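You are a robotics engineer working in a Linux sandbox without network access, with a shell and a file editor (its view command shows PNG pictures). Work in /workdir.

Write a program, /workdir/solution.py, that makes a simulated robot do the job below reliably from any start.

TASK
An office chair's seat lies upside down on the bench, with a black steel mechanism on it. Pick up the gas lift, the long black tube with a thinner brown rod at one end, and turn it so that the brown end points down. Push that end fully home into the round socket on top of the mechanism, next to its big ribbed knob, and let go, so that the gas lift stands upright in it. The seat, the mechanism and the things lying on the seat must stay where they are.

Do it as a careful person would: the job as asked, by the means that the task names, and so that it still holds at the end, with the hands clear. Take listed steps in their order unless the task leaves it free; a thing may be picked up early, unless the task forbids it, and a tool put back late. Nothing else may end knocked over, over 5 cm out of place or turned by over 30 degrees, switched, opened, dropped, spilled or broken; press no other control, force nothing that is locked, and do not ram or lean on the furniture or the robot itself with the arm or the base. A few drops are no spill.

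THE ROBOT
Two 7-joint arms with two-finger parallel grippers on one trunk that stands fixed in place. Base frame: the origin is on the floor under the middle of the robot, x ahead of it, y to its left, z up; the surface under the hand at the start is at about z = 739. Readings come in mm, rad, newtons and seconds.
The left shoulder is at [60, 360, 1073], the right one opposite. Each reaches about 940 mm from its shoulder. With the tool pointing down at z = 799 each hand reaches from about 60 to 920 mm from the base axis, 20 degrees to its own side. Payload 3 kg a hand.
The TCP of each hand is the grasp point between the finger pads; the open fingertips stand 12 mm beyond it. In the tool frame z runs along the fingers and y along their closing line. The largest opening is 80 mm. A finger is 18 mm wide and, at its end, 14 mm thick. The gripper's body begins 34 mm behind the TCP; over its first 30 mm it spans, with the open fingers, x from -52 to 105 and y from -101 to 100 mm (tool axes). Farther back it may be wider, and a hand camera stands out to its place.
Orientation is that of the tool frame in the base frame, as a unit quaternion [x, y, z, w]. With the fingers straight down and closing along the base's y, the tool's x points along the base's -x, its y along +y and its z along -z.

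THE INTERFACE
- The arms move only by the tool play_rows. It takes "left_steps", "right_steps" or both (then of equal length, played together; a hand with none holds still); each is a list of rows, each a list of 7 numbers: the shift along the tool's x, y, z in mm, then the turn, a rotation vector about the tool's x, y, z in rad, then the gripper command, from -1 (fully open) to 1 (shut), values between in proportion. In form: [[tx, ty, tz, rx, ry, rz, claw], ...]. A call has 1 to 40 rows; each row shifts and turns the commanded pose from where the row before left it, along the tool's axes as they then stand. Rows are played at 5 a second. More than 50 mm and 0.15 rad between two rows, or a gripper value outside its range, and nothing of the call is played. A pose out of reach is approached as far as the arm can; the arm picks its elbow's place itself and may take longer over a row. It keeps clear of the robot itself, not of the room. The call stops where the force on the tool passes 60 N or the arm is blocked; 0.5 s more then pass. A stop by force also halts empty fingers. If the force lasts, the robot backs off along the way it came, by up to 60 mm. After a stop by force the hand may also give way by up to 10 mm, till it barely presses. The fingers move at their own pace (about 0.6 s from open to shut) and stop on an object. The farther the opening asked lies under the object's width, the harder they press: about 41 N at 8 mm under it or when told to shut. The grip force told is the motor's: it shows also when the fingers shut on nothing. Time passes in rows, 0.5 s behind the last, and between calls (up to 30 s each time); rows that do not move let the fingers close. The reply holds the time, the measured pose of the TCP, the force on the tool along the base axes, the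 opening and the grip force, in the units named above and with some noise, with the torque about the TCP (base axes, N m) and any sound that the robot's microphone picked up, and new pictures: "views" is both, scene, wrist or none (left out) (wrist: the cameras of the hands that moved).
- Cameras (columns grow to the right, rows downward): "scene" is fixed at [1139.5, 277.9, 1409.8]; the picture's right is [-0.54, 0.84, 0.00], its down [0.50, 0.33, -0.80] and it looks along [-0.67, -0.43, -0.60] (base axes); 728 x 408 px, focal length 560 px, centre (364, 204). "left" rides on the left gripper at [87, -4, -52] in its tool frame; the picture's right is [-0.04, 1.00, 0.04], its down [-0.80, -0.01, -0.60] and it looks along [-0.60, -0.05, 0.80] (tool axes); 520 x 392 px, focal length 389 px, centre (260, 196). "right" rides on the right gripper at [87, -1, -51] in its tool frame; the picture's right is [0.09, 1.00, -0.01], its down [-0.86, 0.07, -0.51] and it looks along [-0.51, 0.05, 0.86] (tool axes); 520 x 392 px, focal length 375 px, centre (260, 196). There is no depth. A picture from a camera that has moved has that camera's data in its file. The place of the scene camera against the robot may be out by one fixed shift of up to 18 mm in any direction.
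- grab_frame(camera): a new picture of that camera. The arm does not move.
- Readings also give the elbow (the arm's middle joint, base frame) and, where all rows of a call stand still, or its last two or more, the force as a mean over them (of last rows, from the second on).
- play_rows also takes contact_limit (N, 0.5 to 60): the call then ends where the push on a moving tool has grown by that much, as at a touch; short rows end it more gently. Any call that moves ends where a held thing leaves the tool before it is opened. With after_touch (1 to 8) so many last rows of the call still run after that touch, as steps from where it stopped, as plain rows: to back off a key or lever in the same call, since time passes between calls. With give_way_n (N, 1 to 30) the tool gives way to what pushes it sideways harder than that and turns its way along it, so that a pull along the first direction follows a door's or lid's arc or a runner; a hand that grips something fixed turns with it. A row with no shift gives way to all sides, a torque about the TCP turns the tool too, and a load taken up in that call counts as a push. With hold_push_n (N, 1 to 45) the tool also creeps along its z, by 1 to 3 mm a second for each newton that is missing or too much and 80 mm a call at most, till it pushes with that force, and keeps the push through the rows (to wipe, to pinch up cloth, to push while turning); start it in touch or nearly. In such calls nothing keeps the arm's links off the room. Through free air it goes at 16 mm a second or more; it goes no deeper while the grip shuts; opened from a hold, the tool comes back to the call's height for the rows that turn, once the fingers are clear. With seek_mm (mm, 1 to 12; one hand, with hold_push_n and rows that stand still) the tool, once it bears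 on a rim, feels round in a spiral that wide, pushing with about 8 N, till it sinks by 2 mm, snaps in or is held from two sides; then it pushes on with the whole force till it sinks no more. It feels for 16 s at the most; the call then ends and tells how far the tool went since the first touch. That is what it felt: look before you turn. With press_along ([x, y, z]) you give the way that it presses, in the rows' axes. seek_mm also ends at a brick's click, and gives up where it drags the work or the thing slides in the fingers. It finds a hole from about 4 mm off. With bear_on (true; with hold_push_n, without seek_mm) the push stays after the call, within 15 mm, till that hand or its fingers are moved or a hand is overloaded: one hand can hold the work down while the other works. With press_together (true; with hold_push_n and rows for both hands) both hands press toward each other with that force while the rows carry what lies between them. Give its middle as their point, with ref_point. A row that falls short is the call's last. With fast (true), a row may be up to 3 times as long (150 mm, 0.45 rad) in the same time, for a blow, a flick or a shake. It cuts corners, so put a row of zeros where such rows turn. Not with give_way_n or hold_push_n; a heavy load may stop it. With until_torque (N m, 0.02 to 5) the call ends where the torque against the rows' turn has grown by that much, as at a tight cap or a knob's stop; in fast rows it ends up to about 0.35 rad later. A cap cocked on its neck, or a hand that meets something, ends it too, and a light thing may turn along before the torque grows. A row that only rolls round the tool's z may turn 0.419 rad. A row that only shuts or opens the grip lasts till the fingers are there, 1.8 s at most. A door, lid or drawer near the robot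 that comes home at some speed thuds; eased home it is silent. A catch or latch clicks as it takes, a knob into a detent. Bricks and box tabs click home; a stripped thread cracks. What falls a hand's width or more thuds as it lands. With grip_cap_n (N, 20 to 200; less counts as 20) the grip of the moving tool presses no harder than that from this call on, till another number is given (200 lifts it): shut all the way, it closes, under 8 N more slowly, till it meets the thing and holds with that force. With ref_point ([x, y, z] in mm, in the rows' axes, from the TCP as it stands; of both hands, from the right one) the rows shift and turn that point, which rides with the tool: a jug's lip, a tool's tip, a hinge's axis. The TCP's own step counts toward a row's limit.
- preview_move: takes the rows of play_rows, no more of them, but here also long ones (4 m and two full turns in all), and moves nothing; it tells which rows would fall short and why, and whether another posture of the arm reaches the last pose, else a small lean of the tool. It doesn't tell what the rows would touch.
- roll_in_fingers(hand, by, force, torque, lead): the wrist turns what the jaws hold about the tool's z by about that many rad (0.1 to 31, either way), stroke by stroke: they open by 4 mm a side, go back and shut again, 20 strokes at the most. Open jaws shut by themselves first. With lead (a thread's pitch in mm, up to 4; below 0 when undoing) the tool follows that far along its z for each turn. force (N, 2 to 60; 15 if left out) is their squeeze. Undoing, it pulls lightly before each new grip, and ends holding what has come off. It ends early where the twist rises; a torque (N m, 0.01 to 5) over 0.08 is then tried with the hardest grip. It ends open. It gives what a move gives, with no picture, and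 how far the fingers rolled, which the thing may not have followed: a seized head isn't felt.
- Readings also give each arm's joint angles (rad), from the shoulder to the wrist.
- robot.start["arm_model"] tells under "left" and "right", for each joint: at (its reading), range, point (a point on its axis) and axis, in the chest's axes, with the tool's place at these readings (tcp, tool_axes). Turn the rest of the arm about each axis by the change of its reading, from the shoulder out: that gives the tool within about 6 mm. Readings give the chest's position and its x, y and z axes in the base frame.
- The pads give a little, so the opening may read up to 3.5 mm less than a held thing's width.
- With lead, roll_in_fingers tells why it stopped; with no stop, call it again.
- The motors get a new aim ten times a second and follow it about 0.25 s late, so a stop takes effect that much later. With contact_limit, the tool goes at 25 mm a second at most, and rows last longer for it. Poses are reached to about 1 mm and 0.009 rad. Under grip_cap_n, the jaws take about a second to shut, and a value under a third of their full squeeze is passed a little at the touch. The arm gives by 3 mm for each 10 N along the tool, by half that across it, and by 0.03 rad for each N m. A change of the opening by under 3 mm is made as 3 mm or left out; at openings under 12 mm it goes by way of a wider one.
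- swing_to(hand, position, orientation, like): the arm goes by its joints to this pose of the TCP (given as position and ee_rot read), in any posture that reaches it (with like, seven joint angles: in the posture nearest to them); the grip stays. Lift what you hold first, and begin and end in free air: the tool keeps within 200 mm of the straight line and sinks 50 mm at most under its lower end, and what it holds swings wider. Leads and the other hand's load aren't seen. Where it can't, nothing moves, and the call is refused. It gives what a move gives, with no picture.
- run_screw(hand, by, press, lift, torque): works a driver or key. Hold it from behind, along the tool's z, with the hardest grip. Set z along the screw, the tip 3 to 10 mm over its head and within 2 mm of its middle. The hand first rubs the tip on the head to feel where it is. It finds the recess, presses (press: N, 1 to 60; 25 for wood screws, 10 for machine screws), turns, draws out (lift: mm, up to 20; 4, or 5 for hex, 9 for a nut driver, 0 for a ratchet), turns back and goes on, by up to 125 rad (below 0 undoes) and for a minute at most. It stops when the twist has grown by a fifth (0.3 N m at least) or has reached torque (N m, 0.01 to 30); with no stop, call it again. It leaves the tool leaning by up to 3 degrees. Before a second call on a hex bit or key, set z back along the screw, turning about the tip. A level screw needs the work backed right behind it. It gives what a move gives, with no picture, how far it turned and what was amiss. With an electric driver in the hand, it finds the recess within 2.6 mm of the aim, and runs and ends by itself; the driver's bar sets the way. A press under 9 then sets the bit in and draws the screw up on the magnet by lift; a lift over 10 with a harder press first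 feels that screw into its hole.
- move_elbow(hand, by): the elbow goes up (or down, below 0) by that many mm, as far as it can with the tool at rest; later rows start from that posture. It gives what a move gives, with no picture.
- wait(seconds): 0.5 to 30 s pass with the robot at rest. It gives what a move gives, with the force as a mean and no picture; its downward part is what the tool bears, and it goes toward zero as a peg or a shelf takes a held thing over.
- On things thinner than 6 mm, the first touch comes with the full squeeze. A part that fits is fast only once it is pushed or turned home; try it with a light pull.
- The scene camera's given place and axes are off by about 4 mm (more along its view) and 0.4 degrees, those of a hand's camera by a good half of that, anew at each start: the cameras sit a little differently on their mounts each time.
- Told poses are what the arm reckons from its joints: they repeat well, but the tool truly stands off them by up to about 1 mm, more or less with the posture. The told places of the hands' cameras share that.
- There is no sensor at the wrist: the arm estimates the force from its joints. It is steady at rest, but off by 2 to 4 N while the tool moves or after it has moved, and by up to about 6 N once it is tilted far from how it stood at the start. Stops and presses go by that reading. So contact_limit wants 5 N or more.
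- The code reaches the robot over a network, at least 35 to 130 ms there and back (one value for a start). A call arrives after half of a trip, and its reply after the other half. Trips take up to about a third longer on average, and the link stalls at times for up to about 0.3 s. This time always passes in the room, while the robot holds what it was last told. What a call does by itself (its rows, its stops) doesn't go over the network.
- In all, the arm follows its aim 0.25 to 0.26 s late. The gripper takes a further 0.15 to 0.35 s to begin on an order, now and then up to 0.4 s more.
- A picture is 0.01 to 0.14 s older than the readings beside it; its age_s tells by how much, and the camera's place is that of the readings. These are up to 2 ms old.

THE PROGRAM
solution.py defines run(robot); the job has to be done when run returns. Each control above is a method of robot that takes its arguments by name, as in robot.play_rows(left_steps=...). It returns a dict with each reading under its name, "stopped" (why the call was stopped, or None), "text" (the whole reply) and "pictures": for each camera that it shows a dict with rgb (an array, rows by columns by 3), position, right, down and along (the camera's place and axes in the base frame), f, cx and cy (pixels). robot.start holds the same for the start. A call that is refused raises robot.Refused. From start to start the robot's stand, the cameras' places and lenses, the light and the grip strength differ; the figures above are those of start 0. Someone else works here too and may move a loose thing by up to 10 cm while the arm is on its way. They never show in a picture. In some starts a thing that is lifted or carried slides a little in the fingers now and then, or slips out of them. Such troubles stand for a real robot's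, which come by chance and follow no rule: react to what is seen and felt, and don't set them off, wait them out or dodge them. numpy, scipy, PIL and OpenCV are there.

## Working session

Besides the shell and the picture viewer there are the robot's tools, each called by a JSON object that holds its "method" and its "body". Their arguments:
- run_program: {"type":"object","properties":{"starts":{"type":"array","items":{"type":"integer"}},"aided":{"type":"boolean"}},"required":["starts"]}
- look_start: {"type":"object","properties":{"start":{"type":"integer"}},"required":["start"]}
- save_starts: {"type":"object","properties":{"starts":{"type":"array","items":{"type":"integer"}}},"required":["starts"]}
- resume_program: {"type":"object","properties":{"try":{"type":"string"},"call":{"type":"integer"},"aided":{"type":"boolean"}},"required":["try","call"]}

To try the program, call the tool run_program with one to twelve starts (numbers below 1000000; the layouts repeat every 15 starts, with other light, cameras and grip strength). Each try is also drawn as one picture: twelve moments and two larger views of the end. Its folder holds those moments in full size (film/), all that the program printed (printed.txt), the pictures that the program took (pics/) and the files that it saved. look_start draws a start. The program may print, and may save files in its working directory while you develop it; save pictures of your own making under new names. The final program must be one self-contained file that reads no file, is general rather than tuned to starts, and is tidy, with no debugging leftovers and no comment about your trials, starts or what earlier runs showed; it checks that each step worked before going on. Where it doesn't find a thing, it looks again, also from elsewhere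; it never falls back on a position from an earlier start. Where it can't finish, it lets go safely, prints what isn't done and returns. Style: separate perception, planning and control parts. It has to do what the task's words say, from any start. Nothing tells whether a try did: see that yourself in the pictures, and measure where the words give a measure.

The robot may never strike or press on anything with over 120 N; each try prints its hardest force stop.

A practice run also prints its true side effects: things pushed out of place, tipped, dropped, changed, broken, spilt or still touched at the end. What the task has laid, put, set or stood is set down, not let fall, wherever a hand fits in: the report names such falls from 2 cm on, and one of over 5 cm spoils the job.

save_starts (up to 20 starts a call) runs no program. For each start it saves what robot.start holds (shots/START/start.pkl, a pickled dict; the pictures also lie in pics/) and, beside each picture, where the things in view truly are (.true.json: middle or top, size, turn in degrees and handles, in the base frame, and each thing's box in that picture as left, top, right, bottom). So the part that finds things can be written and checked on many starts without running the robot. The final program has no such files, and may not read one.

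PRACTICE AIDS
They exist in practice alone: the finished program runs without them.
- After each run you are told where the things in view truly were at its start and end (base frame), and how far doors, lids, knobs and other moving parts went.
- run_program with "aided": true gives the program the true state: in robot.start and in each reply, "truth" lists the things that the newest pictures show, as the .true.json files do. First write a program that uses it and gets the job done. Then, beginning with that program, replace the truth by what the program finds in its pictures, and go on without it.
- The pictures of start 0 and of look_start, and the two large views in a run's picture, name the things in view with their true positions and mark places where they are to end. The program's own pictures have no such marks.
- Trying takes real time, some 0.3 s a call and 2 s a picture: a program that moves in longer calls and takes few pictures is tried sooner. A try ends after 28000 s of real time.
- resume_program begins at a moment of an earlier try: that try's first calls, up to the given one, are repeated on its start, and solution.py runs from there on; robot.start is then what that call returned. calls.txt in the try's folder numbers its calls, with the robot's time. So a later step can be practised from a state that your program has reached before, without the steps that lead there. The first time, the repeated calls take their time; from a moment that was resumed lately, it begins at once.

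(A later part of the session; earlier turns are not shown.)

View /workdir/dev/o.png

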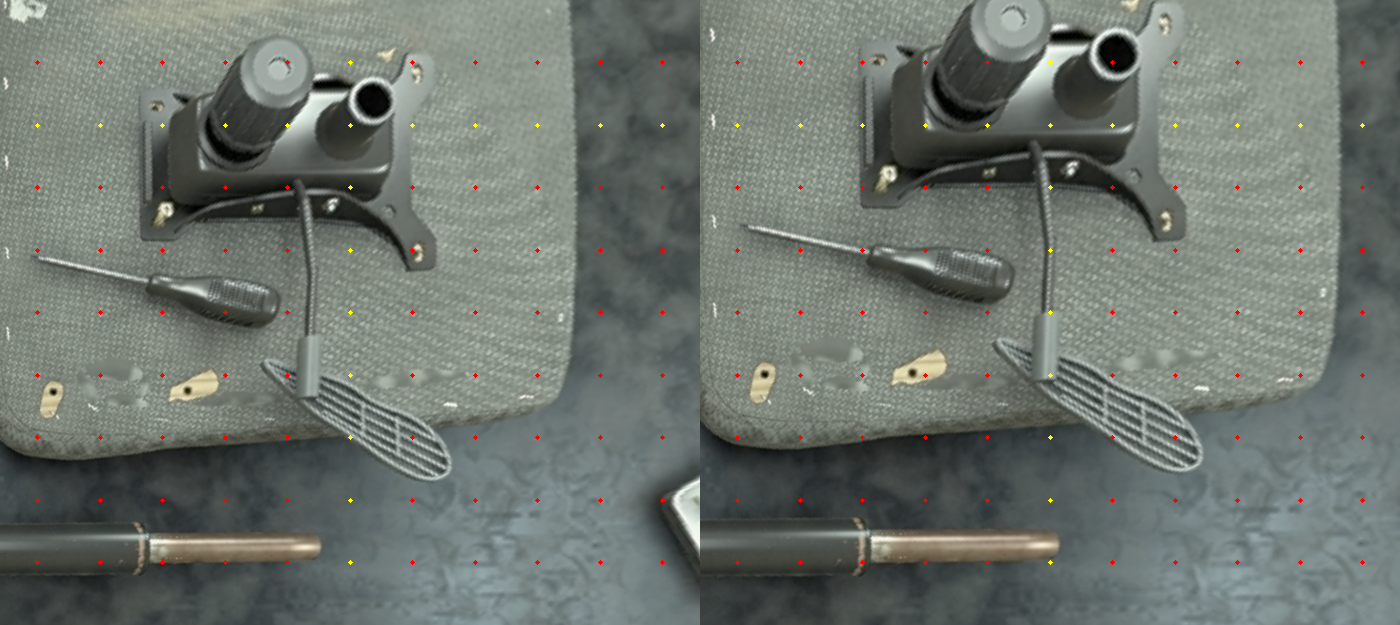

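```bash
cd /workdir && ls && cat mk.sh && wc -l src/*.py && cat src/a_head.py src/b_perception.py
```

```text
__pycache__
dev
mk.sh
pics
runs
shots
solution.py
src
start0
#!/bin/sh
cd /workdir; cat src/*.py "$@" > solution.py; python -m py_compile solution.py && wc -l solution.py
  133 src/a_head.py
  452 src/b_perception.py
  153 src/c_planning.py
  154 src/d_control.py
  296 src/e_job.py
 1188 total
"""Stand an office chair's gas lift, brown end down, in the socket of the seat mechanism.

Both hand cameras survey the bench. One hand grips the black tube, turns it upright and, if the socket is
beyond its reach, passes it to the other. The free hand watches rod and socket from two sides to line them
up. The rod is lowered by feel, pushed home, checked and released.

Parts: geometry, perception, planning, control, the job. Units: mm, rad, N; base frame unless noted.
"""
from contextlib import suppress
from copy import copy
from dataclasses import dataclass
from itertools import combinations, permutations, product

import cv2
import numpy as np
from scipy.spatial.transform import Rotation

# Shape of the gas lift at scale 1, as stations along its axis from the tip of the brown rod.
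ROD_END, BAND, LENGTH = 162.0, 170.0, 380.0
ROD_RADIUS, TUBE_RADIUS = 14.0, 25.0
PROFILE = ((0.0, 40.0, ROD_END, ROD_END + 0.1, 330.0, LENGTH),
           (12.1, ROD_RADIUS, ROD_RADIUS, TUBE_RADIUS, TUBE_RADIUS, 22.5))

# Shape of the mechanism at scale 1, measured from the middle of the socket's mouth.
SOCKET_RADIUS, SOCKET_DEPTH = 14.2, 30.0
KNOB_DISTANCE, KNOB_RADIUS, KNOB_RIM, KNOB_HEIGHT = 86.0, 26.0, 26.0, 40.0
LEVER_REACH, SEAT_DEPTH = 290.0, 85.0

# Where the tube is gripped, and the tilts up to which the gas lift counts as standing and as upright.
BALANCE_STATION, PASSING_STATION, HIGH_STATION = 198.0, 258.0, 316.0
STANDING_TILT, UPRIGHT_TILT = 0.5, 0.08

# Heights of the rod's tip over the socket's mouth, and where it is aimed, try by try.
CARRY_HEIGHT, HOVER_HEIGHT = 38.0, 28.0
AIM_OFFSETS = ((0.0, 0.0), (0.0, 0.0), (1.5, 0.0), (-1.5, 0.0), (0.0, 1.5), (0.0, -1.5))

# Camera places and aims for the survey, from a shoulder: ahead, towards the other arm, up.
SURVEY_EYES = ((280.0, 220.0, 210.0), (350.0, 90.0, 300.0), (280.0, -40.0, 210.0))
SURVEY_TARGETS = ((640.0, 260.0, -280.0), (450.0, 260.0, -330.0), (700.0, -50.0, -280.0))
WATCH_RANGE, WATCH_DIP = 380.0, 0.72

FULL_OPENING, FINGERTIP, PAD_GIVE = 80.0, 12.0, 1.0
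TOUCH_FORCE, PUSH_FORCES = 8.0, (25.0, 35.0, 45.0)
ATTEMPTS = 12


class Trouble(Exception):
    """A step did not work; the message tells which."""


class NoRoom(Trouble):
    """Something next to the tube keeps the fingers from going round it."""


# ======================================================================================================
# Geometry
# ======================================================================================================

UP = np.array([0.0, 0.0, 1.0])


def norm(v):
    return np.linalg.norm(v, axis=-1)


def unit(v):
    v = np.asarray(v, float)
    return v / np.maximum(norm(v), 1e-9)[..., None]


def across(v, axis=UP):
    """The part of v that is square to a unit axis."""
    return v - axis * (v @ axis)


def angle_between(a, b):
    return float(np.arccos(np.clip(unit(a) @ unit(b), -1.0, 1.0)))


def azimuth(v):
    return float(np.arctan2(v[1], v[0]))


def heading(yaw, dip=0.0):
    """Unit vector with the given azimuth that points below the level by dip."""
    return np.array([np.cos(yaw) * np.cos(dip), np.sin(yaw) * np.cos(dip), -np.sin(dip)])


def rotation(vector):
    return Rotation.from_rotvec(vector).as_matrix()


def rotation_vector(matrix):
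    return Rotation.from_matrix(matrix).as_rotvec()


def rotation_onto(a, b):
    """The shortest rotation that takes direction a to direction b."""
    return rotation(unit(np.cross(a, b)) * angle_between(a, b))


def axes_from(z, x):
    """Rotation matrix with the given z axis and its x axis as near to x as can be."""
    z = unit(z)
    x = unit(across(np.asarray(x, float), z))
    return np.column_stack([x, np.cross(z, x), z])


@dataclass(frozen=True)
class Pose:
    position: np.ndarray
    axes: np.ndarray

    def __matmul__(self, other):
        return Pose(self.place(other.position), self.axes @ other.axes)

    def inverse(self):
        return Pose(-self.position @ self.axes, self.axes.T)

    def place(self, points):
        return self.position + np.asarray(points, float) @ self.axes.T

    def shifted(self, by):
        return Pose(self.position + by, self.axes)

    def backed(self, by):
        """This tool pose, drawn back along the fingers."""
        return self.shifted(-by * self.axes[:, 2])

    def at_height(self, z):
        return self.shifted(UP * (z - self.position[2]))



# ======================================================================================================
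# Perception
# ======================================================================================================

class View:
    """A picture with its camera, and maps of it that don't depend on exposure or colour cast."""

    def __init__(self, picture):
        axes = np.column_stack([picture[name] for name in ("right", "down", "along")])
        self.pose = Pose(np.array(picture["position"], float), Rotation.from_matrix(axes).as_matrix())
        self.pivot = self.eye
        self.focal = picture["f"]
        self.centre = np.array([picture["cx"], picture["cy"]]) - 0.5
        rgb = np.asarray(picture["rgb"], np.float32)
        self.size = np.array(rgb.shape[1::-1])
        grey = cv2.GaussianBlur(rgb.mean(axis=2), (0, 0), 0.7)
        self.grey = grey / max(float(np.median(grey)), 1.0)
        tint = -np.diff(np.log(cv2.GaussianBlur(rgb, (0, 0), 1.1) + 8.0), axis=2)
        tint -= np.median(tint, axis=(0, 1))
        self.brown = np.clip(cv2.GaussianBlur(tint, (0, 0), 0.8).min(axis=2) / 0.1, 0.0, 1.0)
        self.shades = np.dstack([2.0 * np.sqrt(self.grey), tint]).astype(np.float32)

    def pinned(self, seen, place):
        """This view, shifted so that what it shows at one point lies at a place. Near there it is exact."""
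        view = copy(self)
        view.pose, view.pivot = self.pose.shifted(place - seen), place
        return view

    @property
    def eye(self):
        return self.pose.position

    def depth(self, points):
        return (points - self.eye) @ self.pose.axes[:, 2]

    def pixels_per_mm(self, points):
        return self.focal / np.maximum(self.depth(points), 20.0)

    def project(self, points):
        return self.centre + ((points - self.eye) @ self.pose.axes[:, :2]) * self.pixels_per_mm(points)[..., None]

    def shows(self, points, border=3):
        pixels = self.project(points)
        return (self.depth(points) > 20.0) & np.all((pixels > border) & (pixels < self.size - border), axis=-1)

    def rays(self, pixels):
        return unit((pixels - self.centre) / self.focal @ self.pose.axes[:, :2].T + self.pose.axes[:, 2])

    def sample(self, image, points):
        """Values of one of this view's maps at an array of points in space."""
        pixels = self.project(points).reshape(len(points), -1, 2).astype(np.float32)
        values = cv2.remap(image, pixels, None, cv2.INTER_LINEAR, borderMode=cv2.BORDER_REPLICATE)
        return values.reshape(points.shape[:-1] + image.shape[2:])

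    def error_at(self, point):
        """How far off, across its line of sight, this view may place a point."""
        return 0.1 + 0.005 * norm(point - self.pivot)


@dataclass(frozen=True)
class Sighting:
    """What one view tells of a shape: linear equations in its values, and how well it matched (0 to 1)."""
    equations: list
    support: float


def solve(equations):
    """Least squares over equations (coefficients, value, error)."""
    coefficients, values, errors = (np.array(column, float) for column in zip(*equations))
    return np.linalg.lstsq(coefficients / errors[:, None], values / errors, rcond=None)[0]


def refine(shape, views, reaches, **spread):
    """Fit a shape to the views, searching within each reach (mm) in turn. Gives it and its supports."""
    prior = shape.prior(**spread)
    for reach in reaches:
        sightings = [shape.sighting(view, reach) for view in views]
        shape = shape.from_values(solve(prior + [e for s in sightings if s.support > shape.SEEN for e in s.equations]))
    return shape, np.array([sighting.support for sighting in sightings])


@dataclass(frozen=True)
class GasLift:
    """Its six values are the tip and the axis times the scale."""
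    tip: np.ndarray
    axis: np.ndarray
    scale: float = 1.0

    SEEN = 0.3      # the least support of a sighting that counts
    PIECE = 14.0    # the length over which edges are averaged
    EDGE = 0.005    # the change of shade, per pixel, of a faint edge

    @staticmethod
    def from_values(values):
        return GasLift(values[:3], unit(values[3:]), float(np.clip(norm(values[3:]), 0.75, 1.3)))

    def point(self, station):
        return self.tip + np.multiply.outer(np.asarray(station) * self.scale, self.axis)

    def radius(self, station):
        return np.interp(station, *PROFILE) * self.scale

    def station(self, point):
        return float((point - self.tip) @ self.axis) / self.scale

    def tilt(self):
        return angle_between(self.axis, UP)

    def placed(self, pose):
        return GasLift(pose.place(self.tip), pose.axes @ self.axis, self.scale)

    def gap(self, other):
        """The largest distance between like points of two gas lifts."""
        return float(norm(self.point([0.0, LENGTH]) - other.point([0.0, LENGTH])).max())

    @staticmethod
    def on_plane(station, normal, point, error):
        return np.r_[normal, station * normal], normal @ point, error

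    def prior(self, station=BAND, shift=30.0, slide=30.0, turn=0.2, rescale=0.06):
        """Equations that keep a fit near this gas lift: its point at one station, its axis and its scale."""
        ways = axes_from(self.axis, np.eye(3)[np.argmin(np.abs(self.axis))]).T
        places = [self.on_plane(station, way, self.point(station), e) for way, e in zip(ways, (shift, shift, slide))]
        spans = [(np.r_[0.0 * way, way], way @ self.axis * self.scale, e) for way, e in zip(ways, (turn, turn, rescale))]
        return places + spans

    def facing(self, view):
        """The distance from the axis to the eye, the direction to it, and the direction across both."""
        to_eye = across(view.eye - self.tip, self.axis)
        return max(norm(to_eye), 2.0 * TUBE_RADIUS), unit(to_eye), np.cross(self.axis, unit(to_eye))

    def visible_pieces(self, view):
        """The stations of the pieces whose both flanks a view shows, and their apparent half widths."""
        distance, _, side = self.facing(view)
        hidden = max(self.station(view.eye) - ROD_END, 0.0) / distance * TUBE_RADIUS
        stations = np.r_[np.arange(10.0, ROD_END - 10.0 - hidden, self.PIECE), np.arange(BAND + 20.0, LENGTH - 10.0, self.PIECE)]
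        widths = self.radius(stations) / np.sqrt(1.0 - (self.radius(stations) / distance) ** 2)
        shown = view.shows(self.point(stations) + np.multiply.outer([widths, -widths], side)).all(axis=0)
        return stations[shown], widths[shown]

    def piece_evidence(self, view, station, widths, shifts):
        """For each trial width and sideways shift of a piece: how well it has two flanks, and a brown middle.

        Only sharp edges in pairs count, because a highlight is stronger than either flank."""
        offsets = np.arange(shifts[0] - 2.0 * widths[-1], shifts[-1] + 2.0 * widths[-1], shifts[1] - shifts[0])
        strip = self.point(station + self.PIECE * np.linspace(-0.5, 0.5, 12))[:, None] + np.outer(offsets, self.facing(view)[2])
        pixel = 1.0 / view.pixels_per_mm(self.point(station))
        slope = norm(np.gradient(view.sample(view.shades, strip).mean(axis=0), offsets, axis=0)) * pixel
        around = np.interp(offsets + max(1.5 * pixel, 1.0) * np.array([[-1.0], [1.0]]), offsets, slope).mean(axis=0)
        sharp = np.maximum(slope - around, 1e-5)
        left, right = (np.interp(shifts + sign * widths[:, None], offsets, sharp) for sign in (-1.0, 1.0))
        flanks = 1.0 / (1.0 + self.EDGE / left + self.EDGE / right)
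        if station > ROD_END:
            return flanks, 0.0 * shifts
        brown = view.sample(view.brown, strip).mean(axis=0)
        inside, left, right = (np.interp(shifts + widths.mean() * np.array(at)[:, None], offsets, brown).mean(axis=0)
                               for at in ((-0.7, -0.35, 0.0, 0.35, 0.7), (-1.7, -1.3), (1.3, 1.7)))
        return flanks, inside - np.maximum(left, right)

    def sighting(self, view, reach):
        """Try every straight course within reach (mm) to either side, at several widths."""
        stations, widths = self.visible_pieces(view)
        if len(stations) < 4:
            return Sighting([], 0.0)
        shifts = np.linspace(-reach, reach, 41 + 2 * int(reach))
        factors = np.linspace(0.9, 1.1, 17)
        flanks, brown = map(np.array, zip(*(self.piece_evidence(view, station, width * factors, shifts)
                                            for station, width in zip(stations, widths))))
        share = (stations - stations[0]) / (stations[-1] - stations[0])
        first, last = np.indices((len(shifts), len(shifts))).reshape(2, -1)
        courses = np.rint(np.outer(1.0 - share, first) + np.outer(share, last)).astype(int)
        totals = sum(score[:, course] for score, course in zip(flanks + brown[:, None], courses))
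        factor, best = np.unravel_index(np.argmax(totals), totals.shape)
        pieces, course = np.arange(len(stations)), courses[:, best]

        support = flanks[pieces, factor, course].mean()
        on_rod = stations < 0.75 * ROD_END
        if on_rod.sum() > 2:
            support = np.sqrt(support * max(brown[pieces, course][on_rod].mean(), 0.0))

        distance, near, side = self.facing(view)
        ends = self.point(stations[[0, -1]]) + np.outer(shifts[course[[0, -1]]], side)
        normal, axis = unit(np.cross(*(ends - view.eye))), unit(ends[1] - ends[0])
        sideways = [self.on_plane(s, normal, view.eye, view.error_at(end)) for s, end in zip(stations[[0, -1]], ends)]
        by_width = (np.r_[near, stations.mean() * near + distance / factors[factor] / self.scale * self.axis],
                    near @ view.eye, distance * (0.02 + 0.08 / view.pixels_per_mm(ends).max()))
        seen = GasLift(ends[0] - axis * stations[0] * self.scale, axis, self.scale)
        return Sighting(sideways + [by_width] + seen.landmarks(view, 2.0 * reach + 6.0), float(support))

    def landmarks(self, view, reach):
        """Equations from where, along the axis, a view shows the rod's brown tip and the tube's brown band."""
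        _, near, side = self.facing(view)
        shifts = np.arange(-reach - 15.0, reach + 15.0, 0.5)
        equations = []
        for station, arc, pattern in ((0.0, 0.6, ((-6, -1), (-2, -1), (2, 1), (6, 1))),
                                      (BAND, 1.2, ((-11, -1), (-1, 1), (1, 1), (9, -1)))):
            turns = np.linspace(-arc, arc, 13)
            spokes = (np.outer(np.cos(turns), near) + np.outer(np.sin(turns), side)) * self.radius(station)
            arcs = self.point(station + shifts)[:, None] + spokes
            brown = view.sample(view.brown, arcs).mean(axis=1)
            match = sum(sign * np.interp(shifts + at, shifts, brown) for at, sign in pattern) / 2.0
            match = np.convolve(match, np.ones(9) / 9.0, "same") * (np.abs(shifts) < reach)
            mark = arcs[np.argmax(match), len(turns) // 2]
            if match.max() > 0.2 and view.shows(mark, border=10):
                equations.append(self.on_plane(station, unit(np.cross(side, mark - view.eye)),
                                               view.eye - near * self.radius(station), 2.0 + view.error_at(mark)))
        return equations


def best_ring(view, middle, radii, reach, step, dark_inside):
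    """The level ring that best follows edges, with its centre reach[0] to reach[1] mm from middle.

    Gives its centre, its radius and how well it matched (0 to 1)."""
    def plane(extent):
        offsets = step * np.arange(-np.ceil(extent / step) - 2, np.ceil(extent / step) + 3)
        return offsets + 1j * offsets[:, None]

    def place(spots):
        return middle + np.stack([spots.real, spots.imag, 0.0 * spots.real], axis=-1)

    spots, spokes = plane(reach[1] + radii.max()), plane(radii.max())
    pixel = 1.0 / view.pixels_per_mm(middle)
    patch = cv2.GaussianBlur(view.sample(view.grey, place(spots)), (0, 0), 0.5 * pixel / step)
    slope = (np.gradient(patch, axis=1) + 1j * np.gradient(patch, axis=0)) * pixel / step
    order = 1 if dark_inside else 2
    field = np.exp(1j * order * np.angle(slope)) * np.abs(slope) / (np.abs(slope) + 0.03)
    allowed = (np.abs(spots) >= reach[0]) & (np.abs(spots) <= reach[1])
    matches = []
    for radius in radii:
        weight = np.exp(-((np.abs(spokes) - radius) / step) ** 2)
        ring = np.exp(1j * order * np.angle(spokes)) * weight / weight.sum()
        matches.append(allowed * sum(cv2.filter2D(part(field).astype(np.float32), -1, part(ring).astype(np.float32))
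                                     for part in (np.real, np.imag)))
    size, row, column = np.unravel_index(np.argmax(matches), np.shape(matches))
    return place(spots[row, column]), radii[size], float(matches[size][row, column])


@dataclass(frozen=True)
class Socket:
    """Its four values are the middle of the mouth and the scale."""
    mouth: np.ndarray
    scale: float = 1.0

    SEEN = 0.45     # the least support of a sighting that counts
    BLUR = 0.6      # by so many pixels the dark mouth looks smaller than it is

    @staticmethod
    def from_values(values):
        return Socket(values[:3], float(np.clip(values[3], 0.75, 1.3)))

    def prior(self, shift=30.0, rise=30.0, rescale=0.06):
        return list(zip(np.eye(4), np.r_[self.mouth, self.scale], (shift, shift, rise, rescale)))

    def sighting(self, view, reach):
        if not view.shows(self.mouth, border=10):
            return Sighting([], 0.0)
        blur = self.BLUR / view.pixels_per_mm(self.mouth)
        radii = SOCKET_RADIUS * self.scale * np.linspace(0.88, 1.12, 9) - blur
        mouth, radius, support = best_ring(view, self.mouth, radii, (0.0, reach), 0.3 + 0.02 * reach, True)
        ray, distance = unit(mouth - view.eye), norm(mouth - view.eye)
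        equations = [(np.r_[way, 0.0], way @ mouth, view.error_at(mouth)) for way in axes_from(ray, [1.0, 0.0, 1.0]).T[:2]]
        range_error = distance * (0.02 + 0.03 / view.pixels_per_mm(mouth))
        by_size = np.r_[ray, -distance * SOCKET_RADIUS / (radius + blur)], ray @ view.eye, range_error
        return Sighting(equations + [by_size], support)

    def knob_sightings(self, views):
        """The middle of the knob's round top, from each view that shows it next to this socket."""
        radii = KNOB_RADIUS * self.scale * np.linspace(0.9, 1.1, 5)
        reach = KNOB_DISTANCE * self.scale * np.array([0.85, 1.15])
        rings = [best_ring(view, self.mouth + UP * KNOB_RIM * self.scale, radii, reach, 1.4, False)
                 for view in views if view.shows(self.mouth)]
        return [middle for middle, _, support in rings if support > 0.55]

    def depth_of(self, lift):
        """How far the rod's tip is under the mouth, as a share of the socket's depth."""
        return (self.mouth[2] - lift.tip[2]) / (SOCKET_DEPTH * lift.scale)

    def bears(self, lift):
        """Whether the gas lift stands upright on this socket. How deep is not asked: a hidden tip can't be placed."""
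        return norm(across(lift.tip - self.mouth)) < SOCKET_RADIUS and lift.tilt() < UPRIGHT_TILT and self.depth_of(lift) > -0.5


def brown_streaks(view):
    """Rays to the two ends of each longish brown patch."""
    mask = cv2.morphologyEx((view.brown > 0.55).astype(np.uint8), cv2.MORPH_CLOSE, np.ones((3, 3)))
    count, labels, stats, _ = cv2.connectedComponentsWithStats(cv2.morphologyEx(mask, cv2.MORPH_OPEN, np.ones((5, 5))))
    streaks = []
    for label in 1 + np.argsort(-stats[1:count, cv2.CC_STAT_AREA])[:14]:
        pixels = np.argwhere(labels == label)[:, ::-1].astype(float)
        middle = pixels.mean(axis=0)
        variances, directions = np.linalg.eigh(np.cov(pixels.T))
        if len(pixels) > 80 and variances[1] > 2.5 * variances[0]:
            ends = np.percentile((pixels - middle) @ directions[:, 1], [3, 97])
            streaks.append(view.rays(middle + np.outer(ends, directions[:, 1])))
    return streaks


def streak_in_space(eyes, streaks):
    """The two ends of a streak seen from several eyes, or None if the sightings don't agree."""
    ends = []
    for end in (0, 1):
        planes = unit([np.cross(*streak) for streak in streaks])
        cuts = np.cross(planes, [streak[end] for streak in streaks])
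        normals = np.vstack([planes, 0.12 * cuts])
        levels = np.sum(normals * np.vstack([eyes, eyes]), axis=1)
        point = np.linalg.lstsq(normals, levels, rcond=None)[0]
        ranges = [(point - eye) @ streak[end] for eye, streak in zip(eyes, streaks)]
        if norm(normals @ point - levels) > 6.0 or min(ranges) < 80.0 or max(ranges) > 1400.0:
            return None
        ends.append(point)
    return ends


def colour_match(lift, views):
    """How much browner the views are along a gas lift's rod than along its tube."""
    rod, tube = lift.point(np.linspace((10.0, BAND + 20.0), (ROD_END - 10.0, LENGTH - 20.0), 12).T)
    return sum(sign * np.mean(view.sample(view.brown, part) * view.shows(part))
               for view in views for part, sign in ((rod, 1.0), (tube, -1.0)))


def gas_lift_guesses(views):
    """Gas lifts along the brown streaks that two views agree on, the likeliest and no two alike."""
    guesses = []
    for (first, streaks_a), (second, streaks_b) in combinations([(v, brown_streaks(v)) for v in views], 2):
        if norm(first.eye - second.eye) < 60.0:
            continue
        for a, b, order in product(streaks_a, streaks_b, (1, -1)):
            ends = streak_in_space([first.eye, second.eye], [a, b[::order]])
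            if ends and 60.0 < norm(ends[1] - ends[0]) < 230.0:
                guesses += [GasLift(tip, unit(other - tip)) for tip, other in (ends, ends[::-1])]

    distinct = []
    for guess in sorted(guesses, key=lambda lift: -colour_match(lift, views)):
        if len(distinct) < 16 and all(guess.gap(other) > 40.0 for other in distinct):
            distinct.append(guess)
    return distinct


def find_gas_lift(views, least_support):
    """The gas lift in any pose, if at least two views show it that well; else None."""
    def fit(guess):
        lift, supports = refine(guess, views, (20.0, 12.0, 8.0))
        plausible = np.sum(supports > least_support) > 1 and 0.85 < lift.scale < 1.17
        return lift, plausible * supports ** 4 @ [len(lift.visible_pieces(view)[0]) for view in views]

    best, score = max(map(fit, gas_lift_guesses(views)), key=lambda entry: entry[1], default=(None, 0.0))
    if not score:
        return None
    end_for_end, other_score = fit(GasLift(best.point(ROD_END), -best.axis))
    return end_for_end if other_score > score else best


def dark_mouths(view):
    """Dark patches that look like a level circle, each as the way from the eye to a mouth of scale 1."""
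    found = []
    for level in (0.22, 0.3, 0.4, 0.55, 0.15):
        contours, _ = cv2.findContours((view.grey < level).astype(np.uint8), cv2.RETR_LIST, cv2.CHAIN_APPROX_NONE)
        for contour in contours:
            if not 25.0 < -cv2.contourArea(contour, oriented=True) < 6000.0:
                continue
            rays = view.rays(contour[:, 0].astype(float))
            if rays[:, 2].max() > -0.25:
                continue
            flat = rays[:, :2] / -rays[:, 2:]
            middle = np.linalg.lstsq(np.c_[2.0 * flat, np.ones(len(flat))], np.sum(flat ** 2, axis=1), rcond=None)[0][:2]
            radii = norm(flat - middle) + 0.5 / (view.focal * -rays[:, 2])
            way = np.r_[middle, -1.0] * SOCKET_RADIUS / radii.mean()
            if radii.std() < 0.1 * radii.mean() and norm(way) < 1500.0 \
                    and all(angle_between(way, other) > 0.01 for other in found):
                sizes = SOCKET_RADIUS * np.linspace(0.8, 1.4, 13)
                mouth, radius, support = best_ring(view, view.eye + way, sizes, (0.0, 4.0), 0.7, True)
                if support > Socket.SEEN:
                    found.append((mouth - view.eye) * SOCKET_RADIUS / (radius + Socket.BLUR / view.pixels_per_mm(mouth)))
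    return found


def find_socket(views, lowest):
    """The socket, above a height and next to its knob, from at least two views; None if they don't show it."""
    tried, best = [], None
    for (first, mouths_a), (second, mouths_b) in combinations([(v, dark_mouths(v)) for v in views], 2):
        for a, b in product(mouths_a, mouths_b):
            scales = np.linalg.lstsq(np.column_stack([a, -b]), second.eye - first.eye, rcond=None)[0]
            mouth = first.eye + a * scales[0]
            if norm(second.eye + b * scales[1] - mouth) > 12.0 or np.abs(scales - 1.0).max() > 0.25 or mouth[2] < lowest \
                    or angle_between(a, b) < 0.12 or any(norm(mouth - other) < 20.0 for other in tried):
                continue
            tried.append(mouth)
            socket, supports = refine(Socket(mouth, float(scales.mean())), views, (14.0, 8.0))
            knobs = socket.knob_sightings([view for view, support in zip(views, supports) if support > Socket.SEEN])
            if len(knobs) > 1 and (best is None or socket.mouth[2] > best.mouth[2]):
                best = socket
    return best


def find_knob(socket, views):
    """The middle of the knob's top, from the views in which the socket was found."""
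    return np.median(socket.knob_sightings(views), axis=0)


def follow_gas_lift(lift, station, view):
    """The gas lift corrected by one more view, or None if that view doesn't show it about there."""
    free, supports = refine(lift, [view], (16.0, 8.0), station=station, turn=0.03, rescale=0.01)
    allowed = 9.0 + 0.03 * norm(view.eye - lift.point(station))
    band = free.point(BAND) + free.radius(BAND) * free.facing(view)[1]
    band_missing = view.shows(band, border=35) and not free.landmarks(view, 15.0)
    if supports[0] < 0.6 or band_missing or norm(across(free.point(station) - lift.point(station))) > allowed:
        return None
    return refine(lift, [view], (16.0, 6.0), station=station, shift=4.0, slide=5.0, turn=0.02, rescale=0.015)[0]


def between_pads(lift, tool, width):
    """The gas lift in the frame of a tool that has shut on it: the pads centre it and measure its scale."""
    seen, in_plane = lift.placed(tool.inverse()), np.array([1.0, 0.0, 1.0])
    station, axis = lift.station(tool.position), unit(seen.axis * in_plane)
    scale = float(lift.scale * (width + PAD_GIVE) / (2.0 * lift.radius(station)))
    return GasLift(seen.point(station) * in_plane - station * scale * axis, axis, scale)


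def locate_held(lift, station, views):
    """The gas lift that was held at a station, but may have slid down or swung in the fingers since."""
    def fit(guess, pivot, shift):
        return refine(guess, views, (25.0, 10.0, 4.0), station=pivot, shift=shift, rescale=0.005)

    slides = np.arange(0.0, LENGTH - station + 25.0, 50.0)
    best, supports = max((fit(GasLift(lift.point(-slide), lift.axis, lift.scale), station + slide, 3.0) for slide in slides),
                         key=lambda entry: entry[1].sum())
    if np.sum(supports > 0.55) > 1:
        return best
    found = find_gas_lift(views, 0.57)
    if found is None:
        raise Trouble("the gas lift is not to be seen in the hand")
    return fit(GasLift(found.tip, found.axis, lift.scale), BAND, 30.0)[0]


def locate_together(socket, lift, station, views):
    """The socket, and the gas lift that is held at a station, as the same views show them.

    Each view is pinned to the socket first, so that the camera's error cancels between the two."""
    socket, supports = refine(socket, views, (16.0, 8.0), shift=10.0, rise=3.0, rescale=0.05)
    if supports.min() < 0.6:
        socket = find_socket(views, socket.mouth[2] - 30.0)
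    if socket is None:
        raise Trouble("the socket is not to be seen")
    views = [view.pinned(refine(socket, [view], (8.0, 2.0), rise=0.01)[0].mouth, socket.mouth) for view in views]
    return socket, locate_held(lift, station, views)


def check_gas_lift(lift, views):
    """The gas lift as the views show it very near the given one, or None."""
    lift, supports = refine(lift, views, (12.0, 5.0), station=0.0, shift=3.0, slide=5.0, rescale=0.005)
    return lift if supports.min() > 0.5 else None
```

```bash
cd /workdir && cat src/c_planning.py
```

```text
# ======================================================================================================
# Planning
# ======================================================================================================

@dataclass(frozen=True)
class Build:
    """What planning needs to know of an arm. inward is the sign of y that points to the other arm."""
    shoulder: np.ndarray
    inward: float
    camera: Pose

    def viewing_pose(self, eye, target):
        along = unit(target - eye)
        return Pose(eye, axes_from(along, np.cross(UP, along))) @ self.camera.inverse()

    def from_shoulder(self, offset):
        return self.shoulder + np.array([1.0, self.inward, 1.0]) * offset

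    def rest_pose(self):
        return Pose(self.from_shoulder([370.0, 0.0, 180.0]), axes_from(-UP, [-1.0, 0.0, 0.0]))

    def lookouts(self, target):
        """Three poses above the near side of the bench that look at a target."""
        return [self.viewing_pose(self.from_shoulder(eye), target) for eye in SURVEY_EYES]

    def beyond(self, pose):
        """A pose a little farther out. If the arm reaches that too, its elbow won't lock straight."""
        return pose.shifted(20.0 * unit(pose.position - self.shoulder))

    def level_yaws(self, point):
        """Ways for level fingers to point at a place. Straight out from the shoulder the wrist would lock."""
        return azimuth(point - self.shoulder) + self.inward * np.radians([48.0, 39.0, 30.0])

    def watch_arcs(self, socket, holder_yaw):
        """Arcs of poses that look at the socket, each well clear of a hand that holds the gas lift over it."""
        for first, last in ((125.0, 175.0), (110.0, 160.0), (97.0, 143.0), (85.0, 125.0), (75.0, 112.0)):
            yaws = holder_yaw + self.inward * np.radians(np.linspace(first, last, 3))
            yield [self.viewing_pose(socket.mouth - WATCH_RANGE * heading(yaw, WATCH_DIP), socket.mouth + 50.0 * UP)
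                   for yaw in yaws]


@dataclass(frozen=True)
class Grip:
    """A way to take the tube: where along it, from which direction, and from how far to look on the way."""
    station: float
    way: np.ndarray
    stand_offs: tuple
    spare_opening: float

    def pose(self, lift):
        return Pose(lift.point(self.station), axes_from(across(self.way, lift.axis), lift.axis)).backed(1.0)

    def entry(self, lift):
        """A pose before the grip that stays clear of the gas lift even if that has been moved."""
        pose = self.pose(lift).backed(230.0)
        return pose.at_height(max(pose.position[2], lift.point(LENGTH)[2] + 50.0))

    def opening(self, lift):
        return min(2.0 * TUBE_RADIUS * lift.scale + self.spare_opening, FULL_OPENING)


def side_grip(station, yaw):
    return Grip(station, heading(yaw), (200.0, 120.0, 65.0), FULL_OPENING)


def side_towards(lift, point):
    """The level direction across a lying gas lift that faces a point."""
    side = unit(np.cross(lift.axis, UP))
    return side * np.copysign(1.0, side @ (point - lift.tip))


def grips_for(build, lift, socket):
    """Ways to pick the gas lift up, best first.

    A standing one is taken high up, over the things around it. A lying one is taken at its centre of mass,
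    with the wrist leaning so that the hand's body clears the seat."""
    if lift.tilt() < STANDING_TILT:
        return [side_grip(HIGH_STATION, yaw) for yaw in build.level_yaws(lift.tip)]
    to_seat = side_towards(lift, socket.mouth)
    outward = unit(across(lift.point(BALANCE_STATION) - build.shoulder))
    return [Grip(BALANCE_STATION, unit(lean - UP), (220.0, 130.0, 65.0), 17.0)
            for lean in (0.18 * to_seat, 0.35 * to_seat, 0.0 * to_seat, 0.5 * outward)]


def rolling_stroke(lift, socket):
    """Where shut fingertips bear on top of a lying tube, and their shift that rolls it away from the seat."""
    pose = Pose(lift.point(BALANCE_STATION), axes_from(across(-UP, lift.axis), lift.axis))
    return pose.backed(lift.radius(BALANCE_STATION) + FINGERTIP), -36.0 * side_towards(lift, socket.mouth)


def holding_pose(held, tip, axis, way):
    """The tool pose, with the fingers pointing a way, that puts the held gas lift (in the tool's frame) at a place."""
    axes = axes_from(axis, way) @ axes_from(held.axis, [0.0, 0.0, 1.0]).T
    return Pose(tip - axes @ held.tip, axes)


def upright_pose(held, tip, yaw):
    return holding_pose(held, tip, UP, heading(yaw))


def righting_path(held, pose, socket, yaw):
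    """Tip the gas lift up about its tip, drawing that out from under the seat's lever.

    It stays low and over the strip where it lay, so that it can't fall far or off the bench."""
    lift = held.placed(pose)
    outward = across(lift.tip - socket.mouth)
    under_lever = socket.mouth[2] - lift.tip[2] > SEAT_DEPTH * lift.scale
    draw = 10.0 * UP + under_lever * max(LEVER_REACH * lift.scale + 40.0 - norm(outward), 0.0) * unit(outward)
    tilt = rotation_vector(rotation_onto(lift.axis, UP))
    roll = rotation_vector((rotation(tilt) @ pose.axes).T @ upright_pose(held, lift.tip, yaw).axes)
    path = []
    for share in np.linspace(0.0, 1.0, 7)[1:]:
        axes = rotation(share * tilt) @ pose.axes @ rotation(share * roll)
        path.append(Pose(lift.tip + min(2.0 * share, 1.0) * draw - axes @ held.tip, axes))
    return path


def lifting_path(held, pose, socket, yaw):
    """Off the bench, upright if need be, and straight up until the tip is higher than the socket."""
    path = [pose.shifted(15.0 * UP)]
    if held.placed(pose).tilt() > STANDING_TILT:
        path += righting_path(held, path[0], socket, yaw)
    rise = socket.mouth[2] + CARRY_HEIGHT - held.placed(path[-1]).tip[2]
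    return path + [path[-1].shifted(rise * UP)]


def carrying_path(held, tip, socket, knob, yaw):
    """From where the tip is to over the socket. The tip is lower than the knob, so it goes round that."""
    over, to_knob = socket.mouth + CARRY_HEIGHT * UP, unit(across(knob - socket.mouth))
    places = [over]
    if (tip - over) @ to_knob > 20.0:
        places.insert(0, over + 140.0 * unit(across(across(tip - over), to_knob)))
    return [upright_pose(held, place, yaw) for place in places]


def hovering_path(held, pose, hover):
    """Up until the tip is clear, across and upright, and down until the tip is at the hovering place."""
    tip, goal = held.placed(pose).tip, upright_pose(held, hover, azimuth(pose.axes[:, 2]))
    height = max(tip[2], hover[2] + (KNOB_HEIGHT if norm(across(hover - tip)) > 30.0 else 0.0))
    return [pose.shifted((height - tip[2]) * UP), goal.shifted((height - hover[2]) * UP), goal]


def insertion_path(build, held, socket, yaw):
    """The way over and into the socket, with some room to spare for corrections."""
    mouth = socket.mouth + 20.0 * unit(across(socket.mouth - build.shoulder))
    return [upright_pose(held, mouth + height * UP, yaw) for height in (2.0 * CARRY_HEIGHT, -2.0 * SOCKET_DEPTH)]


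def meeting_place(socket):
    """Where the rod's tip hangs while both hands can reach the tube."""
    return np.array([600.0, 0.0, socket.mouth[2] + CARRY_HEIGHT])
```

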